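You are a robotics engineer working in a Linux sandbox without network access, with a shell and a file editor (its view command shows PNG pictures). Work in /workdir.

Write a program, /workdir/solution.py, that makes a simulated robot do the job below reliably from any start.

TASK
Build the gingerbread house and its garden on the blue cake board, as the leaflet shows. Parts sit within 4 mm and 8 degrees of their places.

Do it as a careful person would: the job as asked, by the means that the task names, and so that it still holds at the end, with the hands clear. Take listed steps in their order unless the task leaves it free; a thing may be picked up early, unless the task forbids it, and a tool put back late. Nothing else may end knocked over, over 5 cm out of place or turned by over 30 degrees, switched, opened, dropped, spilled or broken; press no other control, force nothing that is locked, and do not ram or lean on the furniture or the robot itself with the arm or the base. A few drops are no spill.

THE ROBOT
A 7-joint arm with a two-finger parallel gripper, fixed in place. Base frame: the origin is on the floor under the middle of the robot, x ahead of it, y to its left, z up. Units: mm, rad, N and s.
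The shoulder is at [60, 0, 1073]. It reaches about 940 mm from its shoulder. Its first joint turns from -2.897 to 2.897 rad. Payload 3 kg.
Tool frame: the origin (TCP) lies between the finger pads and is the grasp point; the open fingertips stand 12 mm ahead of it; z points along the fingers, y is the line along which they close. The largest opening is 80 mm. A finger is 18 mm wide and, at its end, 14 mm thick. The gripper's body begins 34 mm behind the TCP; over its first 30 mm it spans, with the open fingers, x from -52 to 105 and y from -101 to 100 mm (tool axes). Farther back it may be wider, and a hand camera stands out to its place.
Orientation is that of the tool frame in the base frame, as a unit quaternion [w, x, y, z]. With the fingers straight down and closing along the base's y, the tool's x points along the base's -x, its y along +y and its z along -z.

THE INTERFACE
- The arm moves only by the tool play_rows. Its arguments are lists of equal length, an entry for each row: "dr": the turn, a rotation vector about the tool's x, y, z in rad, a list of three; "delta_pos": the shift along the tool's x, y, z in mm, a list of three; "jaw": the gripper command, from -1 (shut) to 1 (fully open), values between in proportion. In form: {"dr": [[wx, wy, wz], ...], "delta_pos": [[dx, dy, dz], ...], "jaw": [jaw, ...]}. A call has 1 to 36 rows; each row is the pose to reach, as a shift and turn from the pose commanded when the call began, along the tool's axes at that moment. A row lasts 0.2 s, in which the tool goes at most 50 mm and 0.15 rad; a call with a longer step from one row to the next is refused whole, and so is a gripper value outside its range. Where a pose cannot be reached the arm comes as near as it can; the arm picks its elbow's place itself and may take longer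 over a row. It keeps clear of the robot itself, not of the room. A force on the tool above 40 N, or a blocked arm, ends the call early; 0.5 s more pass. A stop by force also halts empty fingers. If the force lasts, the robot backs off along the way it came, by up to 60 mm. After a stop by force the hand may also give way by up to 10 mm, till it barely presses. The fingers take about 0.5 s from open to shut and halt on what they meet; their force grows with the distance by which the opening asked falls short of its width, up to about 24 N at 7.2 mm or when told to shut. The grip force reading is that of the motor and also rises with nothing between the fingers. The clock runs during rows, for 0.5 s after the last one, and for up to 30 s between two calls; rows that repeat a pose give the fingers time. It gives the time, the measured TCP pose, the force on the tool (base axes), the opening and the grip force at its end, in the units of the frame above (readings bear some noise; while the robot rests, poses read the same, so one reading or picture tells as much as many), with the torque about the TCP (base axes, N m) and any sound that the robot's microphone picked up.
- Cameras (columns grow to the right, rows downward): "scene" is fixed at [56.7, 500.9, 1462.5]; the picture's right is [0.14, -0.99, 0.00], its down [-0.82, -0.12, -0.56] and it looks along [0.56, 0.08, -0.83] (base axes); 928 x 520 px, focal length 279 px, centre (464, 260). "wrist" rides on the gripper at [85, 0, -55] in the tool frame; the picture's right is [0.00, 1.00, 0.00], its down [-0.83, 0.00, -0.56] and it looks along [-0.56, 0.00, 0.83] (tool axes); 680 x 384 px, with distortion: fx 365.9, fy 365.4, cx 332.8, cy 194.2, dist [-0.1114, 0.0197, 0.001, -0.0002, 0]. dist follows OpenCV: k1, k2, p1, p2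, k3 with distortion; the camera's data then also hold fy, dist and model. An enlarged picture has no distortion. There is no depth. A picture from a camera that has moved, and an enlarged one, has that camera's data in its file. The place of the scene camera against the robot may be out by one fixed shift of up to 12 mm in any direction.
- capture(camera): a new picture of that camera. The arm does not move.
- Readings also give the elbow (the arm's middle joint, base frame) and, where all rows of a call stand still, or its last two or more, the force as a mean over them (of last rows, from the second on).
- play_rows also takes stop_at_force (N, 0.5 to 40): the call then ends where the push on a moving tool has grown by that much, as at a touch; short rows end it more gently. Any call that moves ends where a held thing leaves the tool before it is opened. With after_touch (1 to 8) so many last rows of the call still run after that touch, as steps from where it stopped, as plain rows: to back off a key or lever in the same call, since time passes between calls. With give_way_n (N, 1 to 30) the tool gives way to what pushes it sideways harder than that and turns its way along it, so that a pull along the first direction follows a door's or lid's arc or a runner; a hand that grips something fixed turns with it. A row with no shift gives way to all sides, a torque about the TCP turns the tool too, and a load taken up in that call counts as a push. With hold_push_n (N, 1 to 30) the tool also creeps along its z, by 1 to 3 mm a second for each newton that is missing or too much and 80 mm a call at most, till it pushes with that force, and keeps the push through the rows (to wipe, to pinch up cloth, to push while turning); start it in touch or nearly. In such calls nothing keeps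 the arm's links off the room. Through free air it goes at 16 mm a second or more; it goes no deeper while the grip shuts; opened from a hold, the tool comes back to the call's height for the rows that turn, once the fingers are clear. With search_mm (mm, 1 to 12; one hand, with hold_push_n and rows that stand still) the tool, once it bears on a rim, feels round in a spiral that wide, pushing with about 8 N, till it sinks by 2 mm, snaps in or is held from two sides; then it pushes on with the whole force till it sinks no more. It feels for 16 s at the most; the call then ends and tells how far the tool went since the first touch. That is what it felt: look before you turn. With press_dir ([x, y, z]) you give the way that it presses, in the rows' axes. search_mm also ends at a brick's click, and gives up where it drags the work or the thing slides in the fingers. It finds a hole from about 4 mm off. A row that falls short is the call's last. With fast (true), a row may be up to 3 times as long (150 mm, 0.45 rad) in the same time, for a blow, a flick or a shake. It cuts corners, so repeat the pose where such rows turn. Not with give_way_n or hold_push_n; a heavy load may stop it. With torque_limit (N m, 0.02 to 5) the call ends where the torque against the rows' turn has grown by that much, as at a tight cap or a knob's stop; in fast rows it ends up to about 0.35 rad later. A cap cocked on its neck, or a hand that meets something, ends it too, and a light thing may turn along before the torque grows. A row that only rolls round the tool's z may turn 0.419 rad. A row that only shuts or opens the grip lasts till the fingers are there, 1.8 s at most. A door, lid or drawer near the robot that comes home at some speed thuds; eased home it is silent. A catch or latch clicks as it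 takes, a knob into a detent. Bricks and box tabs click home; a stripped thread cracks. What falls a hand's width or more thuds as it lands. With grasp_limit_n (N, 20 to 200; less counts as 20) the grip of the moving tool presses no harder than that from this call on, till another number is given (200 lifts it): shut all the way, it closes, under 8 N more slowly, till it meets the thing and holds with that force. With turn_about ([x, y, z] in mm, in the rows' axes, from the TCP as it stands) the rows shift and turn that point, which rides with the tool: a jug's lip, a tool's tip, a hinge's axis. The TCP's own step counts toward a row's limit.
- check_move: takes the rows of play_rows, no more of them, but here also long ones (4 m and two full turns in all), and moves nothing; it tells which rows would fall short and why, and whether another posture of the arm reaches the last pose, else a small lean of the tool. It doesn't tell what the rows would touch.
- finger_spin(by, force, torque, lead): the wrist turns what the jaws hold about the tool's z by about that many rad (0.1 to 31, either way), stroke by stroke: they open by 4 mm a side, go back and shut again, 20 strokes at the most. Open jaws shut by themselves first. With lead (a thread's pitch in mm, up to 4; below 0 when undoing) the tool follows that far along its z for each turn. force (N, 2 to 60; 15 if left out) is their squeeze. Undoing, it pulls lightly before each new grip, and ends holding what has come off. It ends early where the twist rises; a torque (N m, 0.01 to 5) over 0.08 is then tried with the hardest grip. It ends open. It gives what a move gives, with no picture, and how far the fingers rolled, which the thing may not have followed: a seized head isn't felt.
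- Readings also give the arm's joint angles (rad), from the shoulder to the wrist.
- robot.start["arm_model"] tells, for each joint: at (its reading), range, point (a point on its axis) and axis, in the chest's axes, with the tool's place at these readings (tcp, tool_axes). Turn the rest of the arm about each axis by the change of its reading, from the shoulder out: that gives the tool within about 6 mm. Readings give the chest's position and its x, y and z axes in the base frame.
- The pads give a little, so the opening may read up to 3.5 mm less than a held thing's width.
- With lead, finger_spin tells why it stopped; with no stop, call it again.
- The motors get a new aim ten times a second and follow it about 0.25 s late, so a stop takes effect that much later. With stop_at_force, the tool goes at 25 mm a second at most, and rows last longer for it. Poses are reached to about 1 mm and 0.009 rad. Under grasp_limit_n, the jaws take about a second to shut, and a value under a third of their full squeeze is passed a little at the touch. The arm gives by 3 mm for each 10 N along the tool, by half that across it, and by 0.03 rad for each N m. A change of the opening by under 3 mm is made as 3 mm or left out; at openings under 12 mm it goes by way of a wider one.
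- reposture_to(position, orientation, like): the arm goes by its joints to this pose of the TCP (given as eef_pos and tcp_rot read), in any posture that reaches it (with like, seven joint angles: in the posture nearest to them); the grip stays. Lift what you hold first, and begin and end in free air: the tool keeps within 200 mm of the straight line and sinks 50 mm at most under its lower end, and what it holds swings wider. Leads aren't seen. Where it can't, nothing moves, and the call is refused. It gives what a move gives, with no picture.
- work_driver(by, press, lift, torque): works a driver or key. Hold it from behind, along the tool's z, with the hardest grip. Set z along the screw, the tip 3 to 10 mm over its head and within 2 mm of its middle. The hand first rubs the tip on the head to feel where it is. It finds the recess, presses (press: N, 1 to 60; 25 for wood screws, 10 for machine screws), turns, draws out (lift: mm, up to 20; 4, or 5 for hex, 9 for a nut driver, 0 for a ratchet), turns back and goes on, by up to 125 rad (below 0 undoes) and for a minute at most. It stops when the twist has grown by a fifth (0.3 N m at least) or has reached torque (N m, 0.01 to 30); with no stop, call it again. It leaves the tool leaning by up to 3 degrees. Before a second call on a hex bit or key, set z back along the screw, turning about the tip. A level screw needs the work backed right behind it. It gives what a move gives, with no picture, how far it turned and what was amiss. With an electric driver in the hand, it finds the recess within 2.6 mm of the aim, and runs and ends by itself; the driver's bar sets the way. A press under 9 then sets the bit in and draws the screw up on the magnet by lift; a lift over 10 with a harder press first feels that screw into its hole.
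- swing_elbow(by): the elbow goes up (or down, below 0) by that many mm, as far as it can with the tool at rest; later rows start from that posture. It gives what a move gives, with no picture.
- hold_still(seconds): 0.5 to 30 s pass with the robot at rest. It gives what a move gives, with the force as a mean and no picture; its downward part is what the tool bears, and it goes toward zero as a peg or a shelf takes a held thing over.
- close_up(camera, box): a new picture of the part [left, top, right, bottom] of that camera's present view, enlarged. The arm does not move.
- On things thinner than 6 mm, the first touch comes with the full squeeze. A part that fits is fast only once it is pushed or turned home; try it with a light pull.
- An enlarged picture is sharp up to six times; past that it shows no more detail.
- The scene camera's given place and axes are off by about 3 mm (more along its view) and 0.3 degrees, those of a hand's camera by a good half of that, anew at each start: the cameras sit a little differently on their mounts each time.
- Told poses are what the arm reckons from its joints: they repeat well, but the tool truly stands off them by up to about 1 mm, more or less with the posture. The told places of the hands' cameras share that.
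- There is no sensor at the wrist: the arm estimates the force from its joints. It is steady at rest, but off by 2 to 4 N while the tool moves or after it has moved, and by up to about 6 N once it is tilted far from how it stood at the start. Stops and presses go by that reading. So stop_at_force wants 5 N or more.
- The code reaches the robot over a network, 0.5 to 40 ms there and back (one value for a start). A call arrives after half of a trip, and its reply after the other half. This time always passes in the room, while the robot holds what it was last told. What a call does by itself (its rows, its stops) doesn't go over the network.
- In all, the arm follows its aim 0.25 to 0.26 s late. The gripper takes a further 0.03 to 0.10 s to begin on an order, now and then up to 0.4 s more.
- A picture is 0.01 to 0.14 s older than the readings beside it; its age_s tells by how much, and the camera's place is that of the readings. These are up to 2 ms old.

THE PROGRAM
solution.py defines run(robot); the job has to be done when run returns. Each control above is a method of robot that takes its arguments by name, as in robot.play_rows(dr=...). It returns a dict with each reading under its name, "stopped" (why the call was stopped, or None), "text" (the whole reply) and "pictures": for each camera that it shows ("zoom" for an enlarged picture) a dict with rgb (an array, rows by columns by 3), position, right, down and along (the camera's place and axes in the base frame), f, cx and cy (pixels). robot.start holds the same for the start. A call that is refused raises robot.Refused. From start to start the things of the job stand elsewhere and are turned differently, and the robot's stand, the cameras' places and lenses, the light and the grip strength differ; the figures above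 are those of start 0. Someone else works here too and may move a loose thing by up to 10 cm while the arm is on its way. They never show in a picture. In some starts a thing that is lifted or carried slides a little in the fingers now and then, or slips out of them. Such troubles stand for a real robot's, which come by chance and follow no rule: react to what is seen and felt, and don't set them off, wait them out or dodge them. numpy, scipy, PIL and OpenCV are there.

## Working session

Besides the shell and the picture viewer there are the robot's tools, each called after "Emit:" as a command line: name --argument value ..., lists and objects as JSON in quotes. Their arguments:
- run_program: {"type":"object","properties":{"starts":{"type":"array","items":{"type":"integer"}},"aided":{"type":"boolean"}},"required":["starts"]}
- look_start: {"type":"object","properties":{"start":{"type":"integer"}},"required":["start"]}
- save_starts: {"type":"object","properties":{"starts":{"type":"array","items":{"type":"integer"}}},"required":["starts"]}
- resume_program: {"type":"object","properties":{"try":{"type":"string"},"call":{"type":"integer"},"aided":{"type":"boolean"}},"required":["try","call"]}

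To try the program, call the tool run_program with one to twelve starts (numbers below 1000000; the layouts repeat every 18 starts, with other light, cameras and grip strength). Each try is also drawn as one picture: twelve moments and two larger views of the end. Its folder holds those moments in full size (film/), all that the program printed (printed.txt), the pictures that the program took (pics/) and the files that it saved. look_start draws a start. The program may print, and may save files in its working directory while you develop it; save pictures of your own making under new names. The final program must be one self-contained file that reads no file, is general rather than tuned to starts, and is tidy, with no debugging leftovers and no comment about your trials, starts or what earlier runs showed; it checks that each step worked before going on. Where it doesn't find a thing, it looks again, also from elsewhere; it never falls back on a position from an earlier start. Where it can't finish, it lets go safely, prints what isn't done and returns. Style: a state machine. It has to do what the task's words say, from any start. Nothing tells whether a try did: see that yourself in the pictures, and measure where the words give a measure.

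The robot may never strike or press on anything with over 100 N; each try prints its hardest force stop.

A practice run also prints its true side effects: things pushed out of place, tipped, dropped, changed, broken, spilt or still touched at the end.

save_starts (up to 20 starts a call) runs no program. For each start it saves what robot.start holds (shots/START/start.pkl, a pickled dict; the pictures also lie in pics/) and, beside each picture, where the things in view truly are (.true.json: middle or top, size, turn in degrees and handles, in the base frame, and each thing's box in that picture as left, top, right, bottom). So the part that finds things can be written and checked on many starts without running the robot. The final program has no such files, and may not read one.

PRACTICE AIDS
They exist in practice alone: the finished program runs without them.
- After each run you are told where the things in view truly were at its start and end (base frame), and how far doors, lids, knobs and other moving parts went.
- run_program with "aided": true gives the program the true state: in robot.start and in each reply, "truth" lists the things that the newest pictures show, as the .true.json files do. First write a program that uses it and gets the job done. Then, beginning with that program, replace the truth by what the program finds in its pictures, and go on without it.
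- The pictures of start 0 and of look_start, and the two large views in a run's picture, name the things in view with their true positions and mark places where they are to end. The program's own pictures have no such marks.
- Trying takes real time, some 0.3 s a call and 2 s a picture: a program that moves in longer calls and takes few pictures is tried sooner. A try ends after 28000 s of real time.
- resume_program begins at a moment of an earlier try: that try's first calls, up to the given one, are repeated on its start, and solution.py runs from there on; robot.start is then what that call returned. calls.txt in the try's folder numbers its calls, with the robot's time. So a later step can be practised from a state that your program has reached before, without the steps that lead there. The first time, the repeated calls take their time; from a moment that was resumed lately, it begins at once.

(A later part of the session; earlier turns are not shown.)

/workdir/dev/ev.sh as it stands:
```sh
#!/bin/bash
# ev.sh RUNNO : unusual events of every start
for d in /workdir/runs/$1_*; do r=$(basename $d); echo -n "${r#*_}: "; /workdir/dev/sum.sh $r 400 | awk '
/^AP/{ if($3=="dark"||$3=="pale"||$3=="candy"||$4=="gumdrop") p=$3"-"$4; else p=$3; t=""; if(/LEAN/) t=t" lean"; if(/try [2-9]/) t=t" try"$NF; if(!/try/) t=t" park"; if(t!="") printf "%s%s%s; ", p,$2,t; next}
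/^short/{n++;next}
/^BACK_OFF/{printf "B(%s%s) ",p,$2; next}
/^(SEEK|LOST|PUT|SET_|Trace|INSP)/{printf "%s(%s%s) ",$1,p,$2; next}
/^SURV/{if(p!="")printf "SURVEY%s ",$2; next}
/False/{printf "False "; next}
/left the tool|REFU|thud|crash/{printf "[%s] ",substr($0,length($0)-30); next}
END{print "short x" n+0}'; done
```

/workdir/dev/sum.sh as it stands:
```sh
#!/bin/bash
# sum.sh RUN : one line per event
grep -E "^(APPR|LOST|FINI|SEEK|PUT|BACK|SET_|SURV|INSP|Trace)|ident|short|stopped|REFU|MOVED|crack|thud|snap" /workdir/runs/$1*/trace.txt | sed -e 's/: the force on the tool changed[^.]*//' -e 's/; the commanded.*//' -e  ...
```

Emit:
run_program --starts '[100,101,102,103,104,105,106,107,108,109,110,111]' --aided true

```text
start 100: the program ran to its end; ended at 1283 s after 881 calls; force stops 0; side effects: none; picture: runs/036_start100/film.png
truly, at the start (base frame, mm): cake board middle [568.0, 442.0, 754.0], turned 42.0 degrees; gingerbread gable middle [435.0, 695.0, 802.0], turned -53.0 degrees; gingerbread wall middle [347.0, 723.0, 779.0], turned -53.0 degrees; gingerbread roof middle [819.0, 305.0, 757.0], turned -46.0 degrees; dark tree biscuit middle [248.0, 679.0, 785.0], turned -53.0 degrees; pale tree biscuit middle [290.0, 711.0, 789.0], turned -53.0 degrees; fence wafer middle [205.0, 647.0, 767.0], turned -53.0 degrees; candy stick middle [349.0, 545.0, 778.0], turned -53.0 degrees; gingerbread gable middle [453.0, 758.0, 802.0], turned -53.0 degrees; gingerbread wall middle [414.0, 634.0, 779.0], turned -53.0 degrees; gingerbread roof middle [895.0, 226.0, 757.0], turned -46.0 degrees; dark tree biscuit middle [302.0, 607.0, 785.0], turned -53.0 degrees; pale tree biscuit middle [344.0, 639.0, 789.0], turned -53.0 degrees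; fence wafer middle [259.0, 575.0, 767.0], turned -53.0 degrees; candy stick middle [391.0, 577.0, 778.0], turned -53.0 degrees; chocolate door middle [306.0, 513.0, 773.0], turned -53.0 degrees
truly, at the end (base frame, mm): cake board middle [568.0, 442.0, 754.0], turned 42.0 degrees; gingerbread gable middle [513.0, 503.0, 806.0], turned -138.0 degrees; gingerbread wall middle [503.0, 437.0, 783.0], turned -48.0 degrees; gingerbread roof middle [510.0, 444.0, 843.0], turned -138.0 degrees; dark tree biscuit middle [665.0, 494.0, 789.0], turned -48.0 degrees; pale tree biscuit middle [505.0, 352.0, 793.0], turned 41.0 degrees; fence wafer middle [687.0, 425.0, 771.0], turned 42.0 degrees; candy stick middle [648.0, 389.0, 782.0], turned -23.0 degrees; gingerbread gable middle [570.0, 440.0, 806.0], turned -138.0 degrees; gingerbread roof middle [573.0, 499.0, 843.0], turned 42.0 degrees; dark tree biscuit middle [506.0, 352.0, 789.0], turned 132.0 degrees; pale tree biscuit middle [665.0, 494.0, 793.0], turned 42.0 degrees; fence wafer middle [571.0, 321.0, 771.0], turned 42.0 degrees; candy stick middle [612.0, 357.0, 782.0], turned -161.0 degrees; chocolate door middle [583.0, 426.0, 777.0], turned -138.0 degrees; biscuit chimney middle [542.0, 472.0, 877.0], turned 42.0 degrees
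The house and its garden are built.
real 1675 s, sim 1283 s, calls 881

start 101: the program ran to its end; ended at 192 s after 95 calls; force stops 0; side effects: none; picture: runs/036_start101/film.png
truly, at the start (base frame, mm): cake board middle [540.0, 401.0, 754.0], turned -42.0 degrees; gingerbread gable middle [380.0, 658.0, 802.0], turned -40.0 degrees; gingerbread wall middle [288.0, 667.0, 779.0], turned -40.0 degrees; gingerbread roof middle [801.0, 299.0, 757.0], turned -47.0 degrees; dark tree biscuit middle [201.0, 601.0, 785.0], turned -40.0 degrees; pale tree biscuit middle [236.0, 642.0, 789.0], turned -40.0 degrees; fence wafer middle [167.0, 560.0, 767.0], turned -40.0 degrees; candy stick middle [330.0, 493.0, 778.0], turned -40.0 degrees; gingerbread gable middle [384.0, 725.0, 802.0], turned -40.0 degrees; gingerbread wall middle [374.0, 595.0, 779.0], turned -40.0 degrees; gingerbread roof middle [877.0, 219.0, 757.0], turned -47.0 degrees; dark tree biscuit middle [270.0, 543.0, 785.0], turned -40.0 degrees; pale tree biscuit middle [304.0, 584.0, 789.0], turned -40.0 degrees; fence wafer middle [236.0, 502.0, 767.0], turned -40.0 degrees; candy stick middle [364.0, 533.0, 778.0], turned -40.0 degrees; chocolate door middle [296.0, 452.0, 773.0], turned -40.0 degrees
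truly, at the end (base frame, mm): cake board middle [540.0, 401.0, 754.0], turned -42.0 degrees; gingerbread gable middle [539.0, 400.0, 806.0], turned -42.0 degrees; gingerbread wall middle [288.0, 667.0, 779.0], turned -40.0 degrees; gingerbread roof middle [801.0, 299.0, 757.0], turned -47.0 degrees; dark tree biscuit middle [201.0, 601.0, 785.0], turned -40.0 degrees; pale tree biscuit middle [236.0, 642.0, 789.0], turned -40.0 degrees; fence wafer middle [167.0, 560.0, 767.0], turned -40.0 degrees; candy stick middle [330.0, 493.0, 778.0], turned -40.0 degrees; gingerbread gable middle [381.0, 648.0, 772.0], turned -40.0 degrees; gingerbread wall middle [370.0, 590.0, 779.0], turned -40.0 degrees; gingerbread roof middle [877.0, 219.0, 757.0], turned -47.0 degrees; dark tree biscuit middle [270.0, 543.0, 785.0], turned -40.0 degrees; pale tree biscuit middle [304.0, 584.0, 789.0], turned -40.0 degrees; fence wafer middle [236.0, 502.0, 767.0], turned -40.0 degrees; candy stick middle [364.0, 533.0, 778.0], turned -40.0 degrees; chocolate door middle [296.0, 452.0, 773.0], turned -40.0 degrees
Not done: gable, wall, wall, door, roof, roof, chimney, dark tree, dark tree, pale tree, pale tree, orange gumdrop, purple gumdrop, yellow gumdrop, fence, fence, candy stick, candy stick
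real 338 s, sim 192 s, calls 95

start 102: the program ran to its end; ended at 1171 s after 795 calls; force stops 0; side effects: none; picture: runs/036_start102/film.png
truly, at the start (base frame, mm): cake board middle [423.0, 475.0, 754.0], turned -49.0 degrees; gingerbread gable middle [256.0, 719.0, 802.0], turned -47.0 degrees; gingerbread wall middle [165.0, 739.0, 779.0], turned -47.0 degrees; gingerbread roof middle [637.0, 346.0, 757.0], turned -44.0 degrees; dark tree biscuit middle [71.0, 685.0, 785.0], turned -47.0 degrees; pale tree biscuit middle [110.0, 721.0, 789.0], turned -47.0 degrees; fence wafer middle [33.0, 648.0, 767.0], turned -47.0 degrees; candy stick middle [186.0, 561.0, 778.0], turned -47.0 degrees; gingerbread gable middle [268.0, 785.0, 802.0], turned -47.0 degrees; gingerbread wall middle [242.0, 657.0, 779.0], turned -47.0 degrees; gingerbread roof middle [716.0, 270.0, 757.0], turned -44.0 degrees; dark tree biscuit middle [133.0, 619.0, 785.0], turned -47.0 degrees; pale tree biscuit middle [171.0, 655.0, 789.0], turned -47.0 degrees; fence wafer middle [94.0, 582.0, 767.0], turned -47.0 degrees; candy stick middle [225.0, 597.0, 778.0], turned -47.0 degrees; chocolate door middle [147.0, 525.0, 773.0], turned -47.0 degrees
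truly, at the end (base frame, mm): cake board middle [423.0, 475.0, 754.0], turned -49.0 degrees; gingerbread gable middle [422.0, 474.0, 806.0], turned -49.0 degrees; gingerbread roof middle [425.0, 533.0, 843.0], turned 131.0 degrees; dark tree biscuit middle [333.0, 538.0, 789.0], turned -138.0 degrees; pale tree biscuit middle [333.0, 538.0, 793.0], turned -48.0 degrees; fence wafer middle [406.0, 356.0, 771.0], turned -49.0 degrees; candy stick middle [338.0, 432.0, 782.0], turned 64.0 degrees; gingerbread gable middle [484.0, 529.0, 806.0], turned -49.0 degrees; gingerbread roof middle [481.0, 470.0, 843.0], turned -49.0 degrees; dark tree biscuit middle [475.0, 378.0, 789.0], turned 41.0 degrees; pale tree biscuit middle [475.0, 379.0, 793.0], turned 131.0 degrees; fence wafer middle [302.0, 472.0, 771.0], turned -48.0 degrees; candy stick middle [370.0, 396.0, 782.0], turned -139.0 degrees; chocolate door middle [407.0, 461.0, 777.0], turned 132.0 degrees; biscuit chimney middle [453.0, 502.0, 877.0], turned 131.0 degrees; gumdrop middle [353.0, 475.0, 765.0], turned 77.0 degrees
The house and its garden are built.
real 1492 s, sim 1171 s, calls 795

start 103: the program ran to its end; ended at 1451 s after 816 calls; force stops 0; side effects: none; picture: runs/036_start103/film.png
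truly, at the start (base frame, mm): cake board middle [510.0, 302.0, 754.0], turned -48.0 degrees; gingerbread gable middle [366.0, 542.0, 802.0], turned -45.0 degrees; gingerbread wall middle [274.0, 559.0, 779.0], turned -45.0 degrees; gingerbread roof middle [746.0, 174.0, 757.0], turned -47.0 degrees; dark tree biscuit middle [182.0, 501.0, 785.0], turned -45.0 degrees; pale tree biscuit middle [220.0, 538.0, 789.0], turned -45.0 degrees; fence wafer middle [145.0, 463.0, 767.0], turned -45.0 degrees; candy stick middle [301.0, 382.0, 778.0], turned -45.0 degrees; gingerbread gable middle [375.0, 608.0, 802.0], turned -45.0 degrees; gingerbread wall middle [354.0, 479.0, 779.0], turned -45.0 degrees; gingerbread roof middle [821.0, 94.0, 757.0], turned -47.0 degrees; dark tree biscuit middle [246.0, 437.0, 785.0], turned -45.0 degrees; pale tree biscuit middle [284.0, 474.0, 789.0], turned -45.0 degrees; fence wafer middle [209.0, 400.0, 767.0], turned -45.0 degrees; candy stick middle [339.0, 419.0, 778.0], turned -45.0 degrees; chocolate door middle [264.0, 344.0, 773.0], turned -45.0 degrees
truly, at the end (base frame, mm): cake board middle [510.0, 302.0, 754.0], turned -48.0 degrees; gingerbread gable middle [509.0, 301.0, 806.0], turned -48.0 degrees; gingerbread roof middle [568.0, 297.0, 843.0], turned -48.0 degrees; dark tree biscuit middle [563.0, 206.0, 789.0], turned 42.0 degrees; pale tree biscuit middle [562.0, 206.0, 793.0], turned 132.0 degrees; fence wafer middle [145.0, 463.0, 767.0], turned -45.0 degrees; candy stick middle [301.0, 382.0, 778.0], turned -45.0 degrees; gingerbread gable middle [571.0, 357.0, 806.0], turned -48.0 degrees; gingerbread roof middle [512.0, 360.0, 843.0], turned 132.0 degrees; dark tree biscuit middle [420.0, 365.0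, 789.0], turned 42.0 degrees; pale tree biscuit middle [420.0, 365.0, 793.0], turned 132.0 degrees; fence wafer middle [208.0, 400.0, 767.0], turned -45.0 degrees; candy stick middle [339.0, 419.0, 778.0], turned -45.0 degrees; chocolate door middle [494.0, 288.0, 777.0], turned 132.0 degrees; biscuit chimney middle [540.0, 328.0, 877.0], turned -48.0 degrees; gumdrop middle [446.0, 306.0, 767.0], turned -79.0 degrees
Not done: orange gumdrop, purple gumdrop, fence, fence, candy stick, candy stick
real 1849 s, sim 1452 s, calls 816

start 104: the program ran to its end; ended at 1321 s after 878 calls; force stops 0; side effects: none; picture: runs/036_start104/film.png
truly, at the start (base frame, mm): cake board middle [455.0, 456.0, 754.0], turned 52.0 degrees; gingerbread gable middle [287.0, 687.0, 802.0], turned -46.0 degrees; gingerbread wall middle [196.0, 704.0, 779.0], turned -46.0 degrees; gingerbread roof middle [677.0, 316.0, 757.0], turned -45.0 degrees; dark tree biscuit middle [103.0, 647.0, 785.0], turned -46.0 degrees; pale tree biscuit middle [141.0, 684.0, 789.0], turned -46.0 degrees; fence wafer middle [65.0, 610.0, 767.0], turned -46.0 degrees; candy stick middle [221.0, 527.0, 778.0], turned -46.0 degrees; gingerbread gable middle [296.0, 752.0, 802.0], turned -46.0 degrees; gingerbread wall middle [274.0, 624.0, 779.0], turned -46.0 degrees; gingerbread roof middle [754.0, 237.0, 757.0], turned -45.0 degrees; dark tree biscuit middle [166.0, 583.0, 785.0], turned -46.0 degrees; pale tree biscuit middle [204.0, 620.0, 789.0], turned -46.0 degrees; fence wafer middle [128.0, 545.0, 767.0], turned -46.0 degrees; candy stick middle [259.0, 564.0, 778.0], turned -46.0 degrees; chocolate door middle [183.0, 490.0, 773.0], turned -46.0 degrees
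truly, at the end (base frame, mm): cake board middle [455.0, 456.0, 754.0], turned 52.0 degrees; gingerbread gable middle [456.0, 454.0, 806.0], turned -128.0 degrees; gingerbread wall middle [391.0, 440.0, 783.0], turned -38.0 degrees; gingerbread roof middle [397.0, 448.0, 843.0], turned -128.0 degrees; dark tree biscuit middle [408.0, 357.0, 789.0], turned 142.0 degrees; pale tree biscuit middle [541.0, 524.0, 793.0], turned 51.0 degrees; fence wafer middle [575.0, 460.0, 771.0], turned 52.0 degrees; candy stick middle [512.0, 380.0, 782.0], turned -106.0 degrees; gingerbread gable middle [390.0, 506.0, 806.0], turned -128.0 degrees; gingerbread wall middle [454.0, 521.0, 783.0], turned -38.0 degrees; gingerbread roof middle [449.0, 513.0, 843.0], turned 52.0 degrees; dark tree biscuit middle [541.0, 524.0, 789.0], turned -38.0 degrees; pale tree biscuit middle [407.0, 357.0, 793.0], turned -128.0 degrees; fence wafer middle [479.0, 337.0, 771.0], turned 52.0 degrees; candy stick middle [542.0, 418.0, 782.0], turned 164.0 degrees; chocolate door middle [472.0, 443.0, 777.0], turned -128.0 degrees
The house and its garden are built.
real 1676 s, sim 1321 s, calls 878

start 105: the program ran to its end; ended at 1173 s after 802 calls; force stops 0; side effects: none; picture: runs/036_start105/film.png
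truly, at the start (base frame, mm): cake board middle [440.0, 515.0, 754.0], turned -43.0 degrees; gingerbread gable middle [295.0, 756.0, 802.0], turned -47.0 degrees; gingerbread wall middle [205.0, 775.0, 779.0], turned -47.0 degrees; gingerbread roof middle [691.0, 378.0, 757.0], turned -43.0 degrees; dark tree biscuit middle [111.0, 719.0, 785.0], turned -47.0 degrees; pale tree biscuit middle [150.0, 756.0, 789.0], turned -47.0 degrees; fence wafer middle [73.0, 683.0, 767.0], turned -47.0 degrees; candy stick middle [227.0, 597.0, 778.0], turned -47.0 degrees; gingerbread gable middle [306.0, 821.0, 802.0], turned -47.0 degrees; gingerbread wall middle [282.0, 693.0, 779.0], turned -47.0 degrees; gingerbread roof middle [771.0, 303.0, 757.0], turned -43.0 degrees; dark tree biscuit middle [173.0, 654.0, 785.0], turned -47.0 degrees; pale tree biscuit middle [211.0, 690.0, 789.0], turned -47.0 degrees; fence wafer middle [135.0, 617.0, 767.0], turned -47.0 degrees; candy stick middle [265.0, 634.0, 778.0], turned -47.0 degrees; chocolate door middle [188.0, 561.0, 773.0], turned -47.0 degrees
truly, at the end (base frame, mm): cake board middle [440.0, 515.0, 754.0], turned -43.0 degrees; gingerbread gable middle [440.0, 514.0, 806.0], turned -43.0 degrees; gingerbread roof middle [499.0, 516.0, 843.0], turned -43.0 degrees; dark tree biscuit middle [345.0, 570.0, 789.0], turned -134.0 degrees; pale tree biscuit middle [346.0, 570.0, 793.0], turned -44.0 degrees; fence wafer middle [434.0, 395.0, 771.0], turned -43.0 degrees; candy stick middle [394.0, 432.0, 782.0], turned -156.0 degrees; gingerbread gable middle [497.0, 574.0, 806.0], turned -43.0 degrees; gingerbread roof middle [438.0, 573.0, 843.0], turned 137.0 degrees; dark tree biscuit middle [501.0, 423.0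, 789.0], turned 47.0 degrees; pale tree biscuit middle [502.0, 423.0, 793.0], turned -43.0 degrees; fence wafer middle [321.0, 502.0, 771.0], turned -43.0 degrees; candy stick middle [359.0, 465.0, 782.0], turned 114.0 degrees; chocolate door middle [426.0, 500.0, 777.0], turned 137.0 degrees; biscuit chimney middle [469.0, 544.0, 877.0], turned 137.0 degrees; gumdrop middle [372.0, 509.0, 765.0], turned -79.0 degrees
The house and its garden are built.
real 1523 s, sim 1173 s, calls 802

start 106: the program ran to its end; ended at 1424 s after 980 calls; force stops 0; side effects: none; picture: runs/036_start106/film.png
truly, at the start (base frame, mm): cake board middle [498.0, 461.0, 754.0], turned -46.0 degrees; gingerbread gable middle [282.0, 695.0, 802.0], turned -44.0 degrees; gingerbread wall middle [190.0, 709.0, 779.0], turned -44.0 degrees; gingerbread roof middle [698.0, 311.0, 757.0], turned -46.0 degrees; dark tree biscuit middle [100.0, 649.0, 785.0], turned -44.0 degrees; pale tree biscuit middle [136.0, 688.0, 789.0], turned -44.0 degrees; fence wafer middle [63.0, 611.0, 767.0], turned -44.0 degrees; candy stick middle [221.0, 533.0, 778.0], turned -44.0 degrees; gingerbread gable middle [290.0, 761.0, 802.0], turned -44.0 degrees; gingerbread wall middle [271.0, 632.0, 779.0], turned -44.0 degrees; gingerbread roof middle [775.0, 232.0, 757.0], turned -46.0 degrees; dark tree biscuit middle [165.0, 587.0, 785.0], turned -44.0 degrees; pale tree biscuit middle [202.0, 625.0, 789.0], turned -44.0 degrees; fence wafer middle [128.0, 549.0, 767.0], turned -44.0 degrees; candy stick middle [258.0, 572.0, 778.0], turned -44.0 degrees; chocolate door middle [185.0, 495.0, 773.0], turned -44.0 degrees
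truly, at the end (base frame, mm): cake board middle [498.0, 461.0, 754.0], turned -46.0 degrees; gingerbread gable middle [497.0, 461.0, 806.0], turned -46.0 degrees; gingerbread wall middle [491.0, 526.0, 783.0], turned -136.0 degrees; gingerbread roof middle [555.0, 458.0, 843.0], turned -47.0 degrees; dark tree biscuit middle [406.0, 522.0, 789.0], turned 43.0 degrees; pale tree biscuit middle [406.0, 522.0, 793.0], turned -46.0 degrees; fence wafer middle [377.0, 455.0, 771.0], turned -47.0 degrees; candy stick middle [414.0, 415.0, 782.0], turned 66.0 degrees; gingerbread gable middle [557.0, 518.0, 806.0], turned -46.0 degrees; gingerbread wall middle [562.0, 452.0, 783.0], turned -136.0 degrees; gingerbread roof middle [498.0, 519.0, 843.0], turned 133.0 degrees; dark tree biscuit middle [553.0, 366.0, 789.0], turned 43.0 degrees; pale tree biscuit middle [553.0, 367.0, 793.0], turned 133.0 degrees; fence wafer middle [485.0, 341.0, 771.0], turned -46.0 degrees; candy stick middle [447.0, 380.0, 782.0], turned -69.0 degrees; chocolate door middle [482.0, 447.0, 777.0], turned 134.0 degrees
The house and its garden are built.
real 1794 s, sim 1424 s, calls 980

start 107: the program ran to its end; ended at 1170 s after 810 calls; force stops 0; side effects: none; picture: runs/036_start107/film.png
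truly, at the start (base frame, mm): cake board middle [517.0, 428.0, 754.0], turned -40.0 degrees; gingerbread gable middle [324.0, 662.0, 802.0], turned -44.0 degrees; gingerbread wall middle [233.0, 677.0, 779.0], turned -44.0 degrees; gingerbread roof middle [725.0, 263.0, 757.0], turned -50.0 degrees; dark tree biscuit middle [142.0, 618.0, 785.0], turned -44.0 degrees; pale tree biscuit middle [179.0, 656.0, 789.0], turned -44.0 degrees; fence wafer middle [105.0, 580.0, 767.0], turned -44.0 degrees; candy stick middle [262.0, 500.0, 778.0], turned -44.0 degrees; gingerbread gable middle [333.0, 727.0, 802.0], turned -44.0 degrees; gingerbread wall middle [313.0, 599.0, 779.0], turned -44.0 degrees; gingerbread roof middle [796.0, 179.0, 757.0], turned -50.0 degrees; dark tree biscuit middle [206.0, 555.0, 785.0], turned -44.0 degrees; pale tree biscuit middle [243.0, 593.0, 789.0], turned -44.0 degrees; fence wafer middle [169.0, 517.0, 767.0], turned -44.0 degrees; candy stick middle [299.0, 538.0, 778.0], turned -44.0 degrees; chocolate door middle [225.0, 463.0, 773.0], turned -44.0 degrees
truly, at the end (base frame, mm): cake board middle [517.0, 428.0, 754.0], turned -40.0 degrees; gingerbread gable middle [516.0, 426.0, 806.0], turned -41.0 degrees; gingerbread roof middle [575.0, 431.0, 843.0], turned -40.0 degrees; dark tree biscuit middle [419.0, 479.0, 789.0], turned 50.0 degrees; pale tree biscuit middle [419.0, 479.0, 793.0], turned 139.0 degrees; fence wafer middle [517.0, 308.0, 771.0], turned -40.0 degrees; candy stick middle [440.0, 374.0, 782.0], turned -63.0 degrees; gingerbread gable middle [571.0, 491.0, 806.0], turned -41.0 degrees; gingerbread roof middle [511.0, 486.0, 843.0], turned 140.0 degrees; dark tree biscuit middle [583.0, 340.0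, 789.0], turned 50.0 degrees; pale tree biscuit middle [582.0, 340.0, 793.0], turned 140.0 degrees; fence wafer middle [398.0, 409.0, 771.0], turned -41.0 degrees; candy stick middle [476.0, 342.0, 782.0], turned -63.0 degrees; chocolate door middle [503.0, 412.0, 777.0], turned 140.0 degrees; biscuit chimney middle [543.0, 459.0, 877.0], turned -40.0 degrees; gumdrop middle [449.0, 419.0, 765.0], turned 37.0 degrees
The house and its garden are built.
real 1526 s, sim 1170 s, calls 810

start 108: the program ran to its end; ended at 1213 s after 841 calls; force stops 0; side effects: none; picture: runs/036_start108/film.png
truly, at the start (base frame, mm): cake board middle [362.0, 427.0, 754.0], turned -51.0 degrees; gingerbread gable middle [189.0, 648.0, 802.0], turned -45.0 degrees; gingerbread wall middle [98.0, 665.0, 779.0], turned -45.0 degrees; gingerbread roof middle [551.0, 262.0, 757.0], turned -43.0 degrees; dark tree biscuit middle [6.0, 607.0, 785.0], turned -45.0 degrees; pale tree biscuit middle [43.0, 644.0, 789.0], turned -45.0 degrees; fence wafer middle [-32.0, 569.0, 767.0], turned -45.0 degrees; candy stick middle [124.0, 488.0, 778.0], turned -45.0 degrees; gingerbread gable middle [198.0, 714.0, 802.0], turned -45.0 degrees; gingerbread wall middle [177.0, 585.0, 779.0], turned -45.0 degrees; gingerbread roof middle [631.0, 187.0, 757.0], turned -43.0 degrees; dark tree biscuit middle [69.0, 543.0, 785.0], turned -45.0 degrees; pale tree biscuit middle [107.0, 581.0, 789.0], turned -45.0 degrees; fence wafer middle [32.0, 506.0, 767.0], turned -45.0 degrees; candy stick middle [162.0, 525.0, 778.0], turned -45.0 degrees; chocolate door middle [87.0, 450.0, 773.0], turned -45.0 degrees
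truly, at the end (base frame, mm): cake board middle [362.0, 427.0, 754.0], turned -51.0 degrees; gingerbread gable middle [361.0, 426.0, 806.0], turned -51.0 degrees; gingerbread wall middle [360.0, 492.0, 783.0], turned 39.0 degrees; gingerbread roof middle [367.0, 485.0, 843.0], turned 129.0 degrees; dark tree biscuit middle [275.0, 495.0, 789.0], turned 39.0 degrees; pale tree biscuit middle [410.0, 329.0, 793.0], turned 129.0 degrees; fence wafer middle [241.0, 430.0, 771.0], turned -51.0 degrees; candy stick middle [276.0, 388.0, 782.0], turned 106.0 degrees; gingerbread gable middle [426.0, 479.0, 806.0], turned -51.0 degrees; gingerbread roof middle [419.0, 419.0, 843.0], turned -51.0 degrees; dark tree biscuit middle [410.0, 328.0, 789.0], turned 39.0 degrees; pale tree biscuit middle [276.0, 495.0, 793.0], turned 129.0 degrees; fence wafer middle [339.0, 309.0, 771.0], turned -51.0 degrees; candy stick middle [305.0, 351.0, 782.0], turned 16.0 degrees; chocolate door middle [345.0, 414.0, 777.0], turned 129.0 degrees; biscuit chimney middle [393.0, 452.0, 877.0], turned -51.0 degrees
The house and its garden are built.
real 1584 s, sim 1214 s, calls 841

start 109: the program ran to its end; ended at 1197 s after 812 calls; force stops 0; side effects: none; picture: runs/036_start109/film.png
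truly, at the start (base frame, mm): cake board middle [573.0, 422.0, 754.0], turned -43.0 degrees; gingerbread gable middle [399.0, 647.0, 802.0], turned -44.0 degrees; gingerbread wall middle [308.0, 661.0, 779.0], turned -44.0 degrees; gingerbread roof middle [779.0, 256.0, 757.0], turned -52.0 degrees; dark tree biscuit middle [217.0, 601.0, 785.0], turned -44.0 degrees; pale tree biscuit middle [254.0, 640.0, 789.0], turned -44.0 degrees; fence wafer middle [180.0, 563.0, 767.0], turned -44.0 degrees; candy stick middle [339.0, 485.0, 778.0], turned -44.0 degrees; gingerbread gable middle [407.0, 713.0, 802.0], turned -44.0 degrees; gingerbread wall middle [389.0, 584.0, 779.0], turned -44.0 degrees; gingerbread roof middle [847.0, 170.0, 757.0], turned -52.0 degrees; dark tree biscuit middle [282.0, 539.0, 785.0], turned -44.0 degrees; pale tree biscuit middle [319.0, 577.0, 789.0], turned -44.0 degrees; fence wafer middle [246.0, 501.0, 767.0], turned -44.0 degrees; candy stick middle [375.0, 524.0, 778.0], turned -44.0 degrees; chocolate door middle [302.0, 447.0, 773.0], turned -44.0 degrees
truly, at the end (base frame, mm): cake board middle [573.0, 422.0, 754.0], turned -43.0 degrees; gingerbread gable middle [572.0, 421.0, 806.0], turned -43.0 degrees; gingerbread roof middle [631.0, 423.0, 843.0], turned -43.0 degrees; dark tree biscuit middle [478.0, 478.0, 789.0], turned 47.0 degrees; pale tree biscuit middle [478.0, 478.0, 793.0], turned 137.0 degrees; fence wafer middle [453.0, 409.0, 771.0], turned -43.0 degrees; candy stick middle [527.0, 339.0, 782.0], turned -134.0 degrees; gingerbread gable middle [629.0, 482.0, 806.0], turned -43.0 degrees; gingerbread roof middle [571.0, 481.0, 843.0], turned 137.0 degrees; dark tree biscuit middle [634.0, 331.0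, 789.0], turned 47.0 degrees; pale tree biscuit middle [634.0, 331.0, 793.0], turned 136.0 degrees; fence wafer middle [567.0, 302.0, 771.0], turned -43.0 degrees; candy stick middle [493.0, 372.0, 782.0], turned 138.0 degrees; chocolate door middle [559.0, 407.0, 777.0], turned 137.0 degrees; biscuit chimney middle [601.0, 452.0, 877.0], turned 137.0 degrees; gumdrop middle [504.0, 417.0, 765.0], turned -145.0 degrees
The house and its garden are built.
real 1554 s, sim 1197 s, calls 812

start 110: the program ran to its end; ended at 523 s after 364 calls; force stops 0; side effects: none; picture: runs/036_start110/film.png
truly, at the start (base frame, mm): cake board middle [502.0, 350.0, 754.0], turned -53.0 degrees; gingerbread gable middle [330.0, 578.0, 802.0], turned -48.0 degrees; gingerbread wall middle [239.0, 598.0, 779.0], turned -48.0 degrees; gingerbread roof middle [718.0, 219.0, 757.0], turned -43.0 degrees; dark tree biscuit middle [145.0, 544.0, 785.0], turned -48.0 degrees; pale tree biscuit middle [184.0, 580.0, 789.0], turned -48.0 degrees; fence wafer middle [106.0, 508.0, 767.0], turned -48.0 degrees; candy stick middle [259.0, 420.0, 778.0], turned -48.0 degrees; gingerbread gable middle [342.0, 643.0, 802.0], turned -48.0 degrees; gingerbread wall middle [315.0, 515.0, 779.0], turned -48.0 degrees; gingerbread roof middle [798.0, 144.0, 757.0], turned -43.0 degrees; dark tree biscuit middle [206.0, 478.0, 785.0], turned -48.0 degrees; pale tree biscuit middle [245.0, 513.0, 789.0], turned -48.0 degrees; fence wafer middle [167.0, 442.0, 767.0], turned -48.0 degrees; candy stick middle [298.0, 456.0, 778.0], turned -48.0 degrees; chocolate door middle [219.0, 384.0, 773.0], turned -48.0 degrees
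truly, at the end (base frame, mm): cake board middle [502.0, 350.0, 754.0], turned -53.0 degrees; gingerbread gable middle [500.0, 349.0, 806.0], turned -53.0 degrees; gingerbread wall middle [503.0, 415.0, 783.0], turned -143.0 degrees; gingerbread roof middle [559.0, 341.0, 843.0], turned -53.0 degrees; dark tree biscuit middle [145.0, 544.0, 785.0], turned -48.0 degrees; pale tree biscuit middle [184.0, 579.0, 789.0], turned -48.0 degrees; fence wafer middle [105.0, 508.0, 767.0], turned -48.0 degrees; candy stick middle [258.0, 420.0, 778.0], turned -48.0 degrees; gingerbread wall middle [566.0, 333.0, 783.0], turned -143.0 degrees; gingerbread roof middle [508.0, 408.0, 843.0], turned 127.0 degrees; dark tree biscuit middle [205.0, 477.0, 785.0], turned -48.0 degrees; pale tree biscuit middle [244.0, 513.0, 789.0], turned -48.0 degrees; fence wafer middle [166.0, 441.0, 767.0], turned -48.0 degrees; candy stick middle [297.0, 455.0, 778.0], turned -48.0 degrees; chocolate door middle [485.0, 337.0, 777.0], turned 127.0 degrees; biscuit chimney middle [662.0, 101.0, 767.0], turned 20.0 degrees
Not done: chimney, dark tree, dark tree, pale tree, pale tree, orange gumdrop, purple gumdrop, yellow gumdrop, fence, fence, candy stick, candy stick
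real 715 s, sim 523 s, calls 364

start 111: the program ran to its end; ended at 1272 s after 853 calls; force stops 0; side effects: none; picture: runs/036_start111/film.png
truly, at the start (base frame, mm): cake board middle [477.0, 347.0, 754.0], turned -44.0 degrees; gingerbread gable middle [325.0, 592.0, 802.0], turned -44.0 degrees; gingerbread wall middle [233.0, 607.0, 779.0], turned -44.0 degrees; gingerbread roof middle [706.0, 198.0, 757.0], turned -50.0 degrees; dark tree biscuit middle [142.0, 548.0, 785.0], turned -44.0 degrees; pale tree biscuit middle [179.0, 586.0, 789.0], turned -44.0 degrees; fence wafer middle [105.0, 510.0, 767.0], turned -44.0 degrees; candy stick middle [263.0, 431.0, 778.0], turned -44.0 degrees; gingerbread gable middle [333.0, 658.0, 802.0], turned -44.0 degrees; gingerbread wall middle [314.0, 529.0, 779.0], turned -44.0 degrees; gingerbread roof middle [777.0, 114.0, 757.0], turned -50.0 degrees; dark tree biscuit middle [207.0, 485.0, 785.0], turned -44.0 degrees; pale tree biscuit middle [244.0, 523.0, 789.0], turned -44.0 degrees; fence wafer middle [170.0, 447.0, 767.0], turned -44.0 degrees; candy stick middle [300.0, 469.0, 778.0], turned -44.0 degrees; chocolate door middle [226.0, 393.0, 773.0], turned -44.0 degrees
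truly, at the end (base frame, mm): cake board middle [477.0, 347.0, 754.0], turned -44.0 degrees; gingerbread gable middle [477.0, 346.0, 806.0], turned -44.0 degrees; gingerbread roof middle [476.0, 406.0, 843.0], turned 136.0 degrees; dark tree biscuit middle [538.0, 255.0, 789.0], turned 46.0 degrees; pale tree biscuit middle [538.0, 255.0, 793.0], turned 135.0 degrees; fence wafer middle [470.0, 227.0, 771.0], turned -44.0 degrees; candy stick middle [430.0, 264.0, 782.0], turned -156.0 degrees; gingerbread gable middle [535.0, 406.0, 806.0], turned -44.0 degrees; gingerbread roof middle [536.0, 347.0, 843.0], turned -44.0 degrees; dark tree biscuit middle [383.0, 404.0, 789.0], turned 46.0 degrees; pale tree biscuit middle [383.0, 403.0, 793.0], turned 136.0 degrees; fence wafer middle [357.0, 335.0, 771.0], turned -44.0 degrees; candy stick middle [397.0, 297.0, 782.0], turned 137.0 degrees; chocolate door middle [463.0, 331.0, 777.0], turned 136.0 degrees; biscuit chimney middle [506.0, 377.0, 877.0], turned -44.0 degrees; gumdrop middle [409.0, 342.0, 765.0], turned 114.0 degrees
The house and its garden are built.
real 1600 s, sim 1272 s, calls 853
```

```bash
cd /workdir; dev/ev.sh 036; (cd dev; python3 audit.py 036 | sed 's/[a-z]* *gumdrop:UNSEEN;* *//g; s/chimney:UNSEEN;* *//'); echo; sed -n '/^APPROACH/,$p' runs/036_start101/trace.txt | tail -42 | cut -c1-190
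```

```text
start100: gable@62 lean; B(gable@86) roof@234 lean; roof@275 park; roof@310 try2; SEEK(candy-stick@791) candy-stick@847 try2; short x0
start101: [8: the held thing left the tool] LOST(gable@72) SEEK(gable@74) short x0
start102: short x0
start103: SEEK(purple-gumdrop@572) False SEEK(orange-gumdrop@628) orange-gumdrop@648 try2; SEEK(orange-gumdrop@654) orange-gumdrop@675 park; SEEK(orange-gumdrop@681) orange-gumdrop@703 park; SEEK(orange-gumdrop@709) orange-gumdrop@732 park; SEEK(orange-gumdrop@738) orange-gumdrop@760 park; SEEK(orange-gumdrop@766) short x0
start104: LOST(dark-tree@348) SEEK(dark-tree@350) B(dark-tree@397) dark-tree@424 try2; [5: the held thing left the tool] LOST(candy-stick@783) SEEK(candy-stick@785) candy-stick@840 try2; short x0
start105: gable@59 lean; short x0
start106: B(gable@59) B(gable@76) B(gable@86) B(gable@95) B(gable@105) B(gable@118) SEEK(purple-gumdrop@613) SEEK(orange-gumdrop@640) orange-gumdrop@699 try2; purple-gumdrop@738 park; purple-gumdrop@777 try3; short x0
start107: short x0
start108: B(gable@49) B(wall@141) B(pale-tree@508) B(pale-tree@516) short x0
start109: B(pale-tree@487) short x0
start110: SEEK(chimney@301) short x0
start111: SEEK(yellow-gumdrop@598) yellow-gumdrop@618 try2; short x0
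036_start100 
036_start101 gable:UNSEEN; wall:UNSEEN; wall:UNSEEN; door:UNSEEN; roof:UNSEEN; roof:UNSEEN; dark tree:UNSEEN; dark tree:UNSEEN; pale tree:UNSEEN; pale tree:UNSEEN; fence:UNSEEN; fence:UNSEEN; candy stick:UNSEEN; candy stick:UNSEEN
036_start102 
036_start103 fence:UNSEEN; fence:UNSEEN; candy stick:UNSEEN; candy stick:UNSEEN
036_start104 
036_start105 
036_start106 
036_start107 
036_start108 
036_start109 
036_start110 roof [-2.0, -1.0, -0.6] tilt 0 yaw 0; dark tree:UNSEEN; dark tree:UNSEEN; pale tree:UNSEEN; pale tree:UNSEEN; fence:UNSEEN; fence:UNSEEN; candy stick:UNSEEN; candy stick:UNSEEN
036_start111 wall [-0.5, 2.2, 0.0] tilt 0 yaw -0; 

CHECK @47 t95 real218 gable off [0.0 0.0 0.0|0.0 -0.0 0.0]
   #49 play n23 d[-2.2, 45.2, -56.7] f[0.2, 0.0, 1.3] w21.2 g0 
   #53 play n18 d[-45.1, -9.1, 0.2] f[0.2, -0.4, 0.0] w21.2 g0 
   #54 play n17 d[2.5, -41.7, -0.8] f[-0.1, -1.0, 1.8] w21.2 g0 
  fit board [50, 51, 55, 56] 0.80 [-0.1 0.3 0.1|-0.0 -0.0 -0.1] err[0.5, -0.1, 0.8] 0 t0
  ident gable [50, 51, 55, 56] True [0.91, 0.91, 0.91] [-0.3 0.0 0.2|-0.1 0.1 -0.3]  err[0.3, 0.0, 0.8] -0 t0
CHOOSE @56 t108 real232 
APPROACH @57 t108 real233 gable grip [1.2 -0.0 86.7|37.4 -0.0 176.1] open 21/21 try 1
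   #58 play n3 d[0.0, 0.0, 0.0] f[0.1, -1.0, 1.7] w21.2 g0 
   #60 play n22 d[-62.2, -357.2, 33.6] f[0.7, 1.0, 0.9] w21.2 g0 
  fit rack [61, 62] 0.67 [0.3 0.2 1.0|-0.0 -0.0 0.1]
  fit gable [61, 62] 0.99 [-0.3 -0.2 0.0|-0.1 0.1 0.0] err[0.7, -1.3, 1.4] -0 t0
GRASP @62 t118 real239 
   #63 play n2 d[11.4, 0.1, 26.6] f[-0.6, 0.5, 2.9] w21.2 g0 
  fit gable [64] 0.96 [0.0 0.1 -0.0|-0.0 0.0 -0.0] err[0.8, -1.2, 1.4] -0 t0
   #65 play n2 d[-0.1, -0.0, 0.4] f[0.0, 2.6, 1.7] w21.2 g0 
   #66 play n14 d[16.8, -0.1, 37.7] f[0.7, 1.7, 1.4] w21.2 g0 
   #67 play n3 d[0.0, 0.0, 0.0] f[1.5, 2.2, 0.5] w10.1 g0 
   #68 play n3 d[0.0, 0.0, 0.0] f[1.4, 2.2, 1.2] w6.7 g15 
LIFT @68 t126 real246 
   #69 play n6 d[-6.5, 0.0, -14.6] f[-1.0, 1.3, 0.8] w6.7 g14 
   #70 play n5 d[-10.2, 0.1, -22.8] f[-1.3, 1.1, -0.1] w6.7 g15 
CARRY @70 t130 real250 
   #72 play n17 d[301.6, 63.8, -133.9] f[-0.3, 0.8, 0.0] w3.0 g0 stopped in row 8: the held thing left the tool; the commanded pose is now the measured one
LOST @72 t132 real253 
   #73 play n3 d[0.0, 0.0, 0.0] f[-0.5, 1.1, -0.8] w20.9 g0 
   #74 play n10 d[-20.5, 0.2, -45.6] f[0.5, 0.2, 0.0] w20.9 g0 
SEEK @74 t136 real258 
   #76 play n26 d[-19.8, 78.9, -64.9] f[-0.1, 0.9, 0.3] w20.9 g0 
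   #79 play n18 d[-43.0, -70.5, -4.1] f[-0.6, 0.3, 1.2] w20.9 g0 
   #82 play n16 d[-66.1, 33.8, -6.4] f[1.9, 0.2, 0.1] w20.9 g0 
   #83 play n15 d[3.8, 66.5, 0.2] f[1.4, 0.3, 0.8] w20.9 g0 
   #84 swin n0 d[0] f[-0.5, 2.0, -0.4] w20.9 g0 
  fit rack [77, 80, 85] 0.59 [-1.0 -0.0 0.6|0.0 0.0 -0.1]
  ident gable [77, 80, 85] True [0.08, 0.1, 0.11, 0.08, 0.08, 0.17, 0.0, 0.01, 0.01, 0.25, 0.27, 0.27, 0.17, 0.22, 0.24, 0.24, 0.3, 0.3, 0.24, 0.35, 0.85, 0.24, 0.29, 0.85, 0.15, 0.18, 0.17]
EXAMINE @85 t154 real299 
   #87 play n11 d[76.7, 0.8, 75.6] f[0.8, 0.8, 1.5] w20.9 g0 
   #91 play n26 d[-85.5, -68.0, 4.6] f[-1.1, 2.6, 0.6] w20.9 g0 
  ident gable [89, 93] True [0.9, 0.9, 0.9, 0.24, 0.26, 0.25, 0.2, 0.24, 0.25, 0.23, 0.25, 0.33, 0.23, 0.27, 0.37, 0.22, 0.26, 0.25, 0.16, 0.18, 0.19] at[413.3 685.5 753.3|66.0 -24.1 -35.2] 
CHOOSE @93 t179 real331 
FINISH @93 t179 real331 
   #95 play n13 d[113.5, 176.7, -97.4] f[0.3, 0.8, 0.7] w20.9 g0 
```

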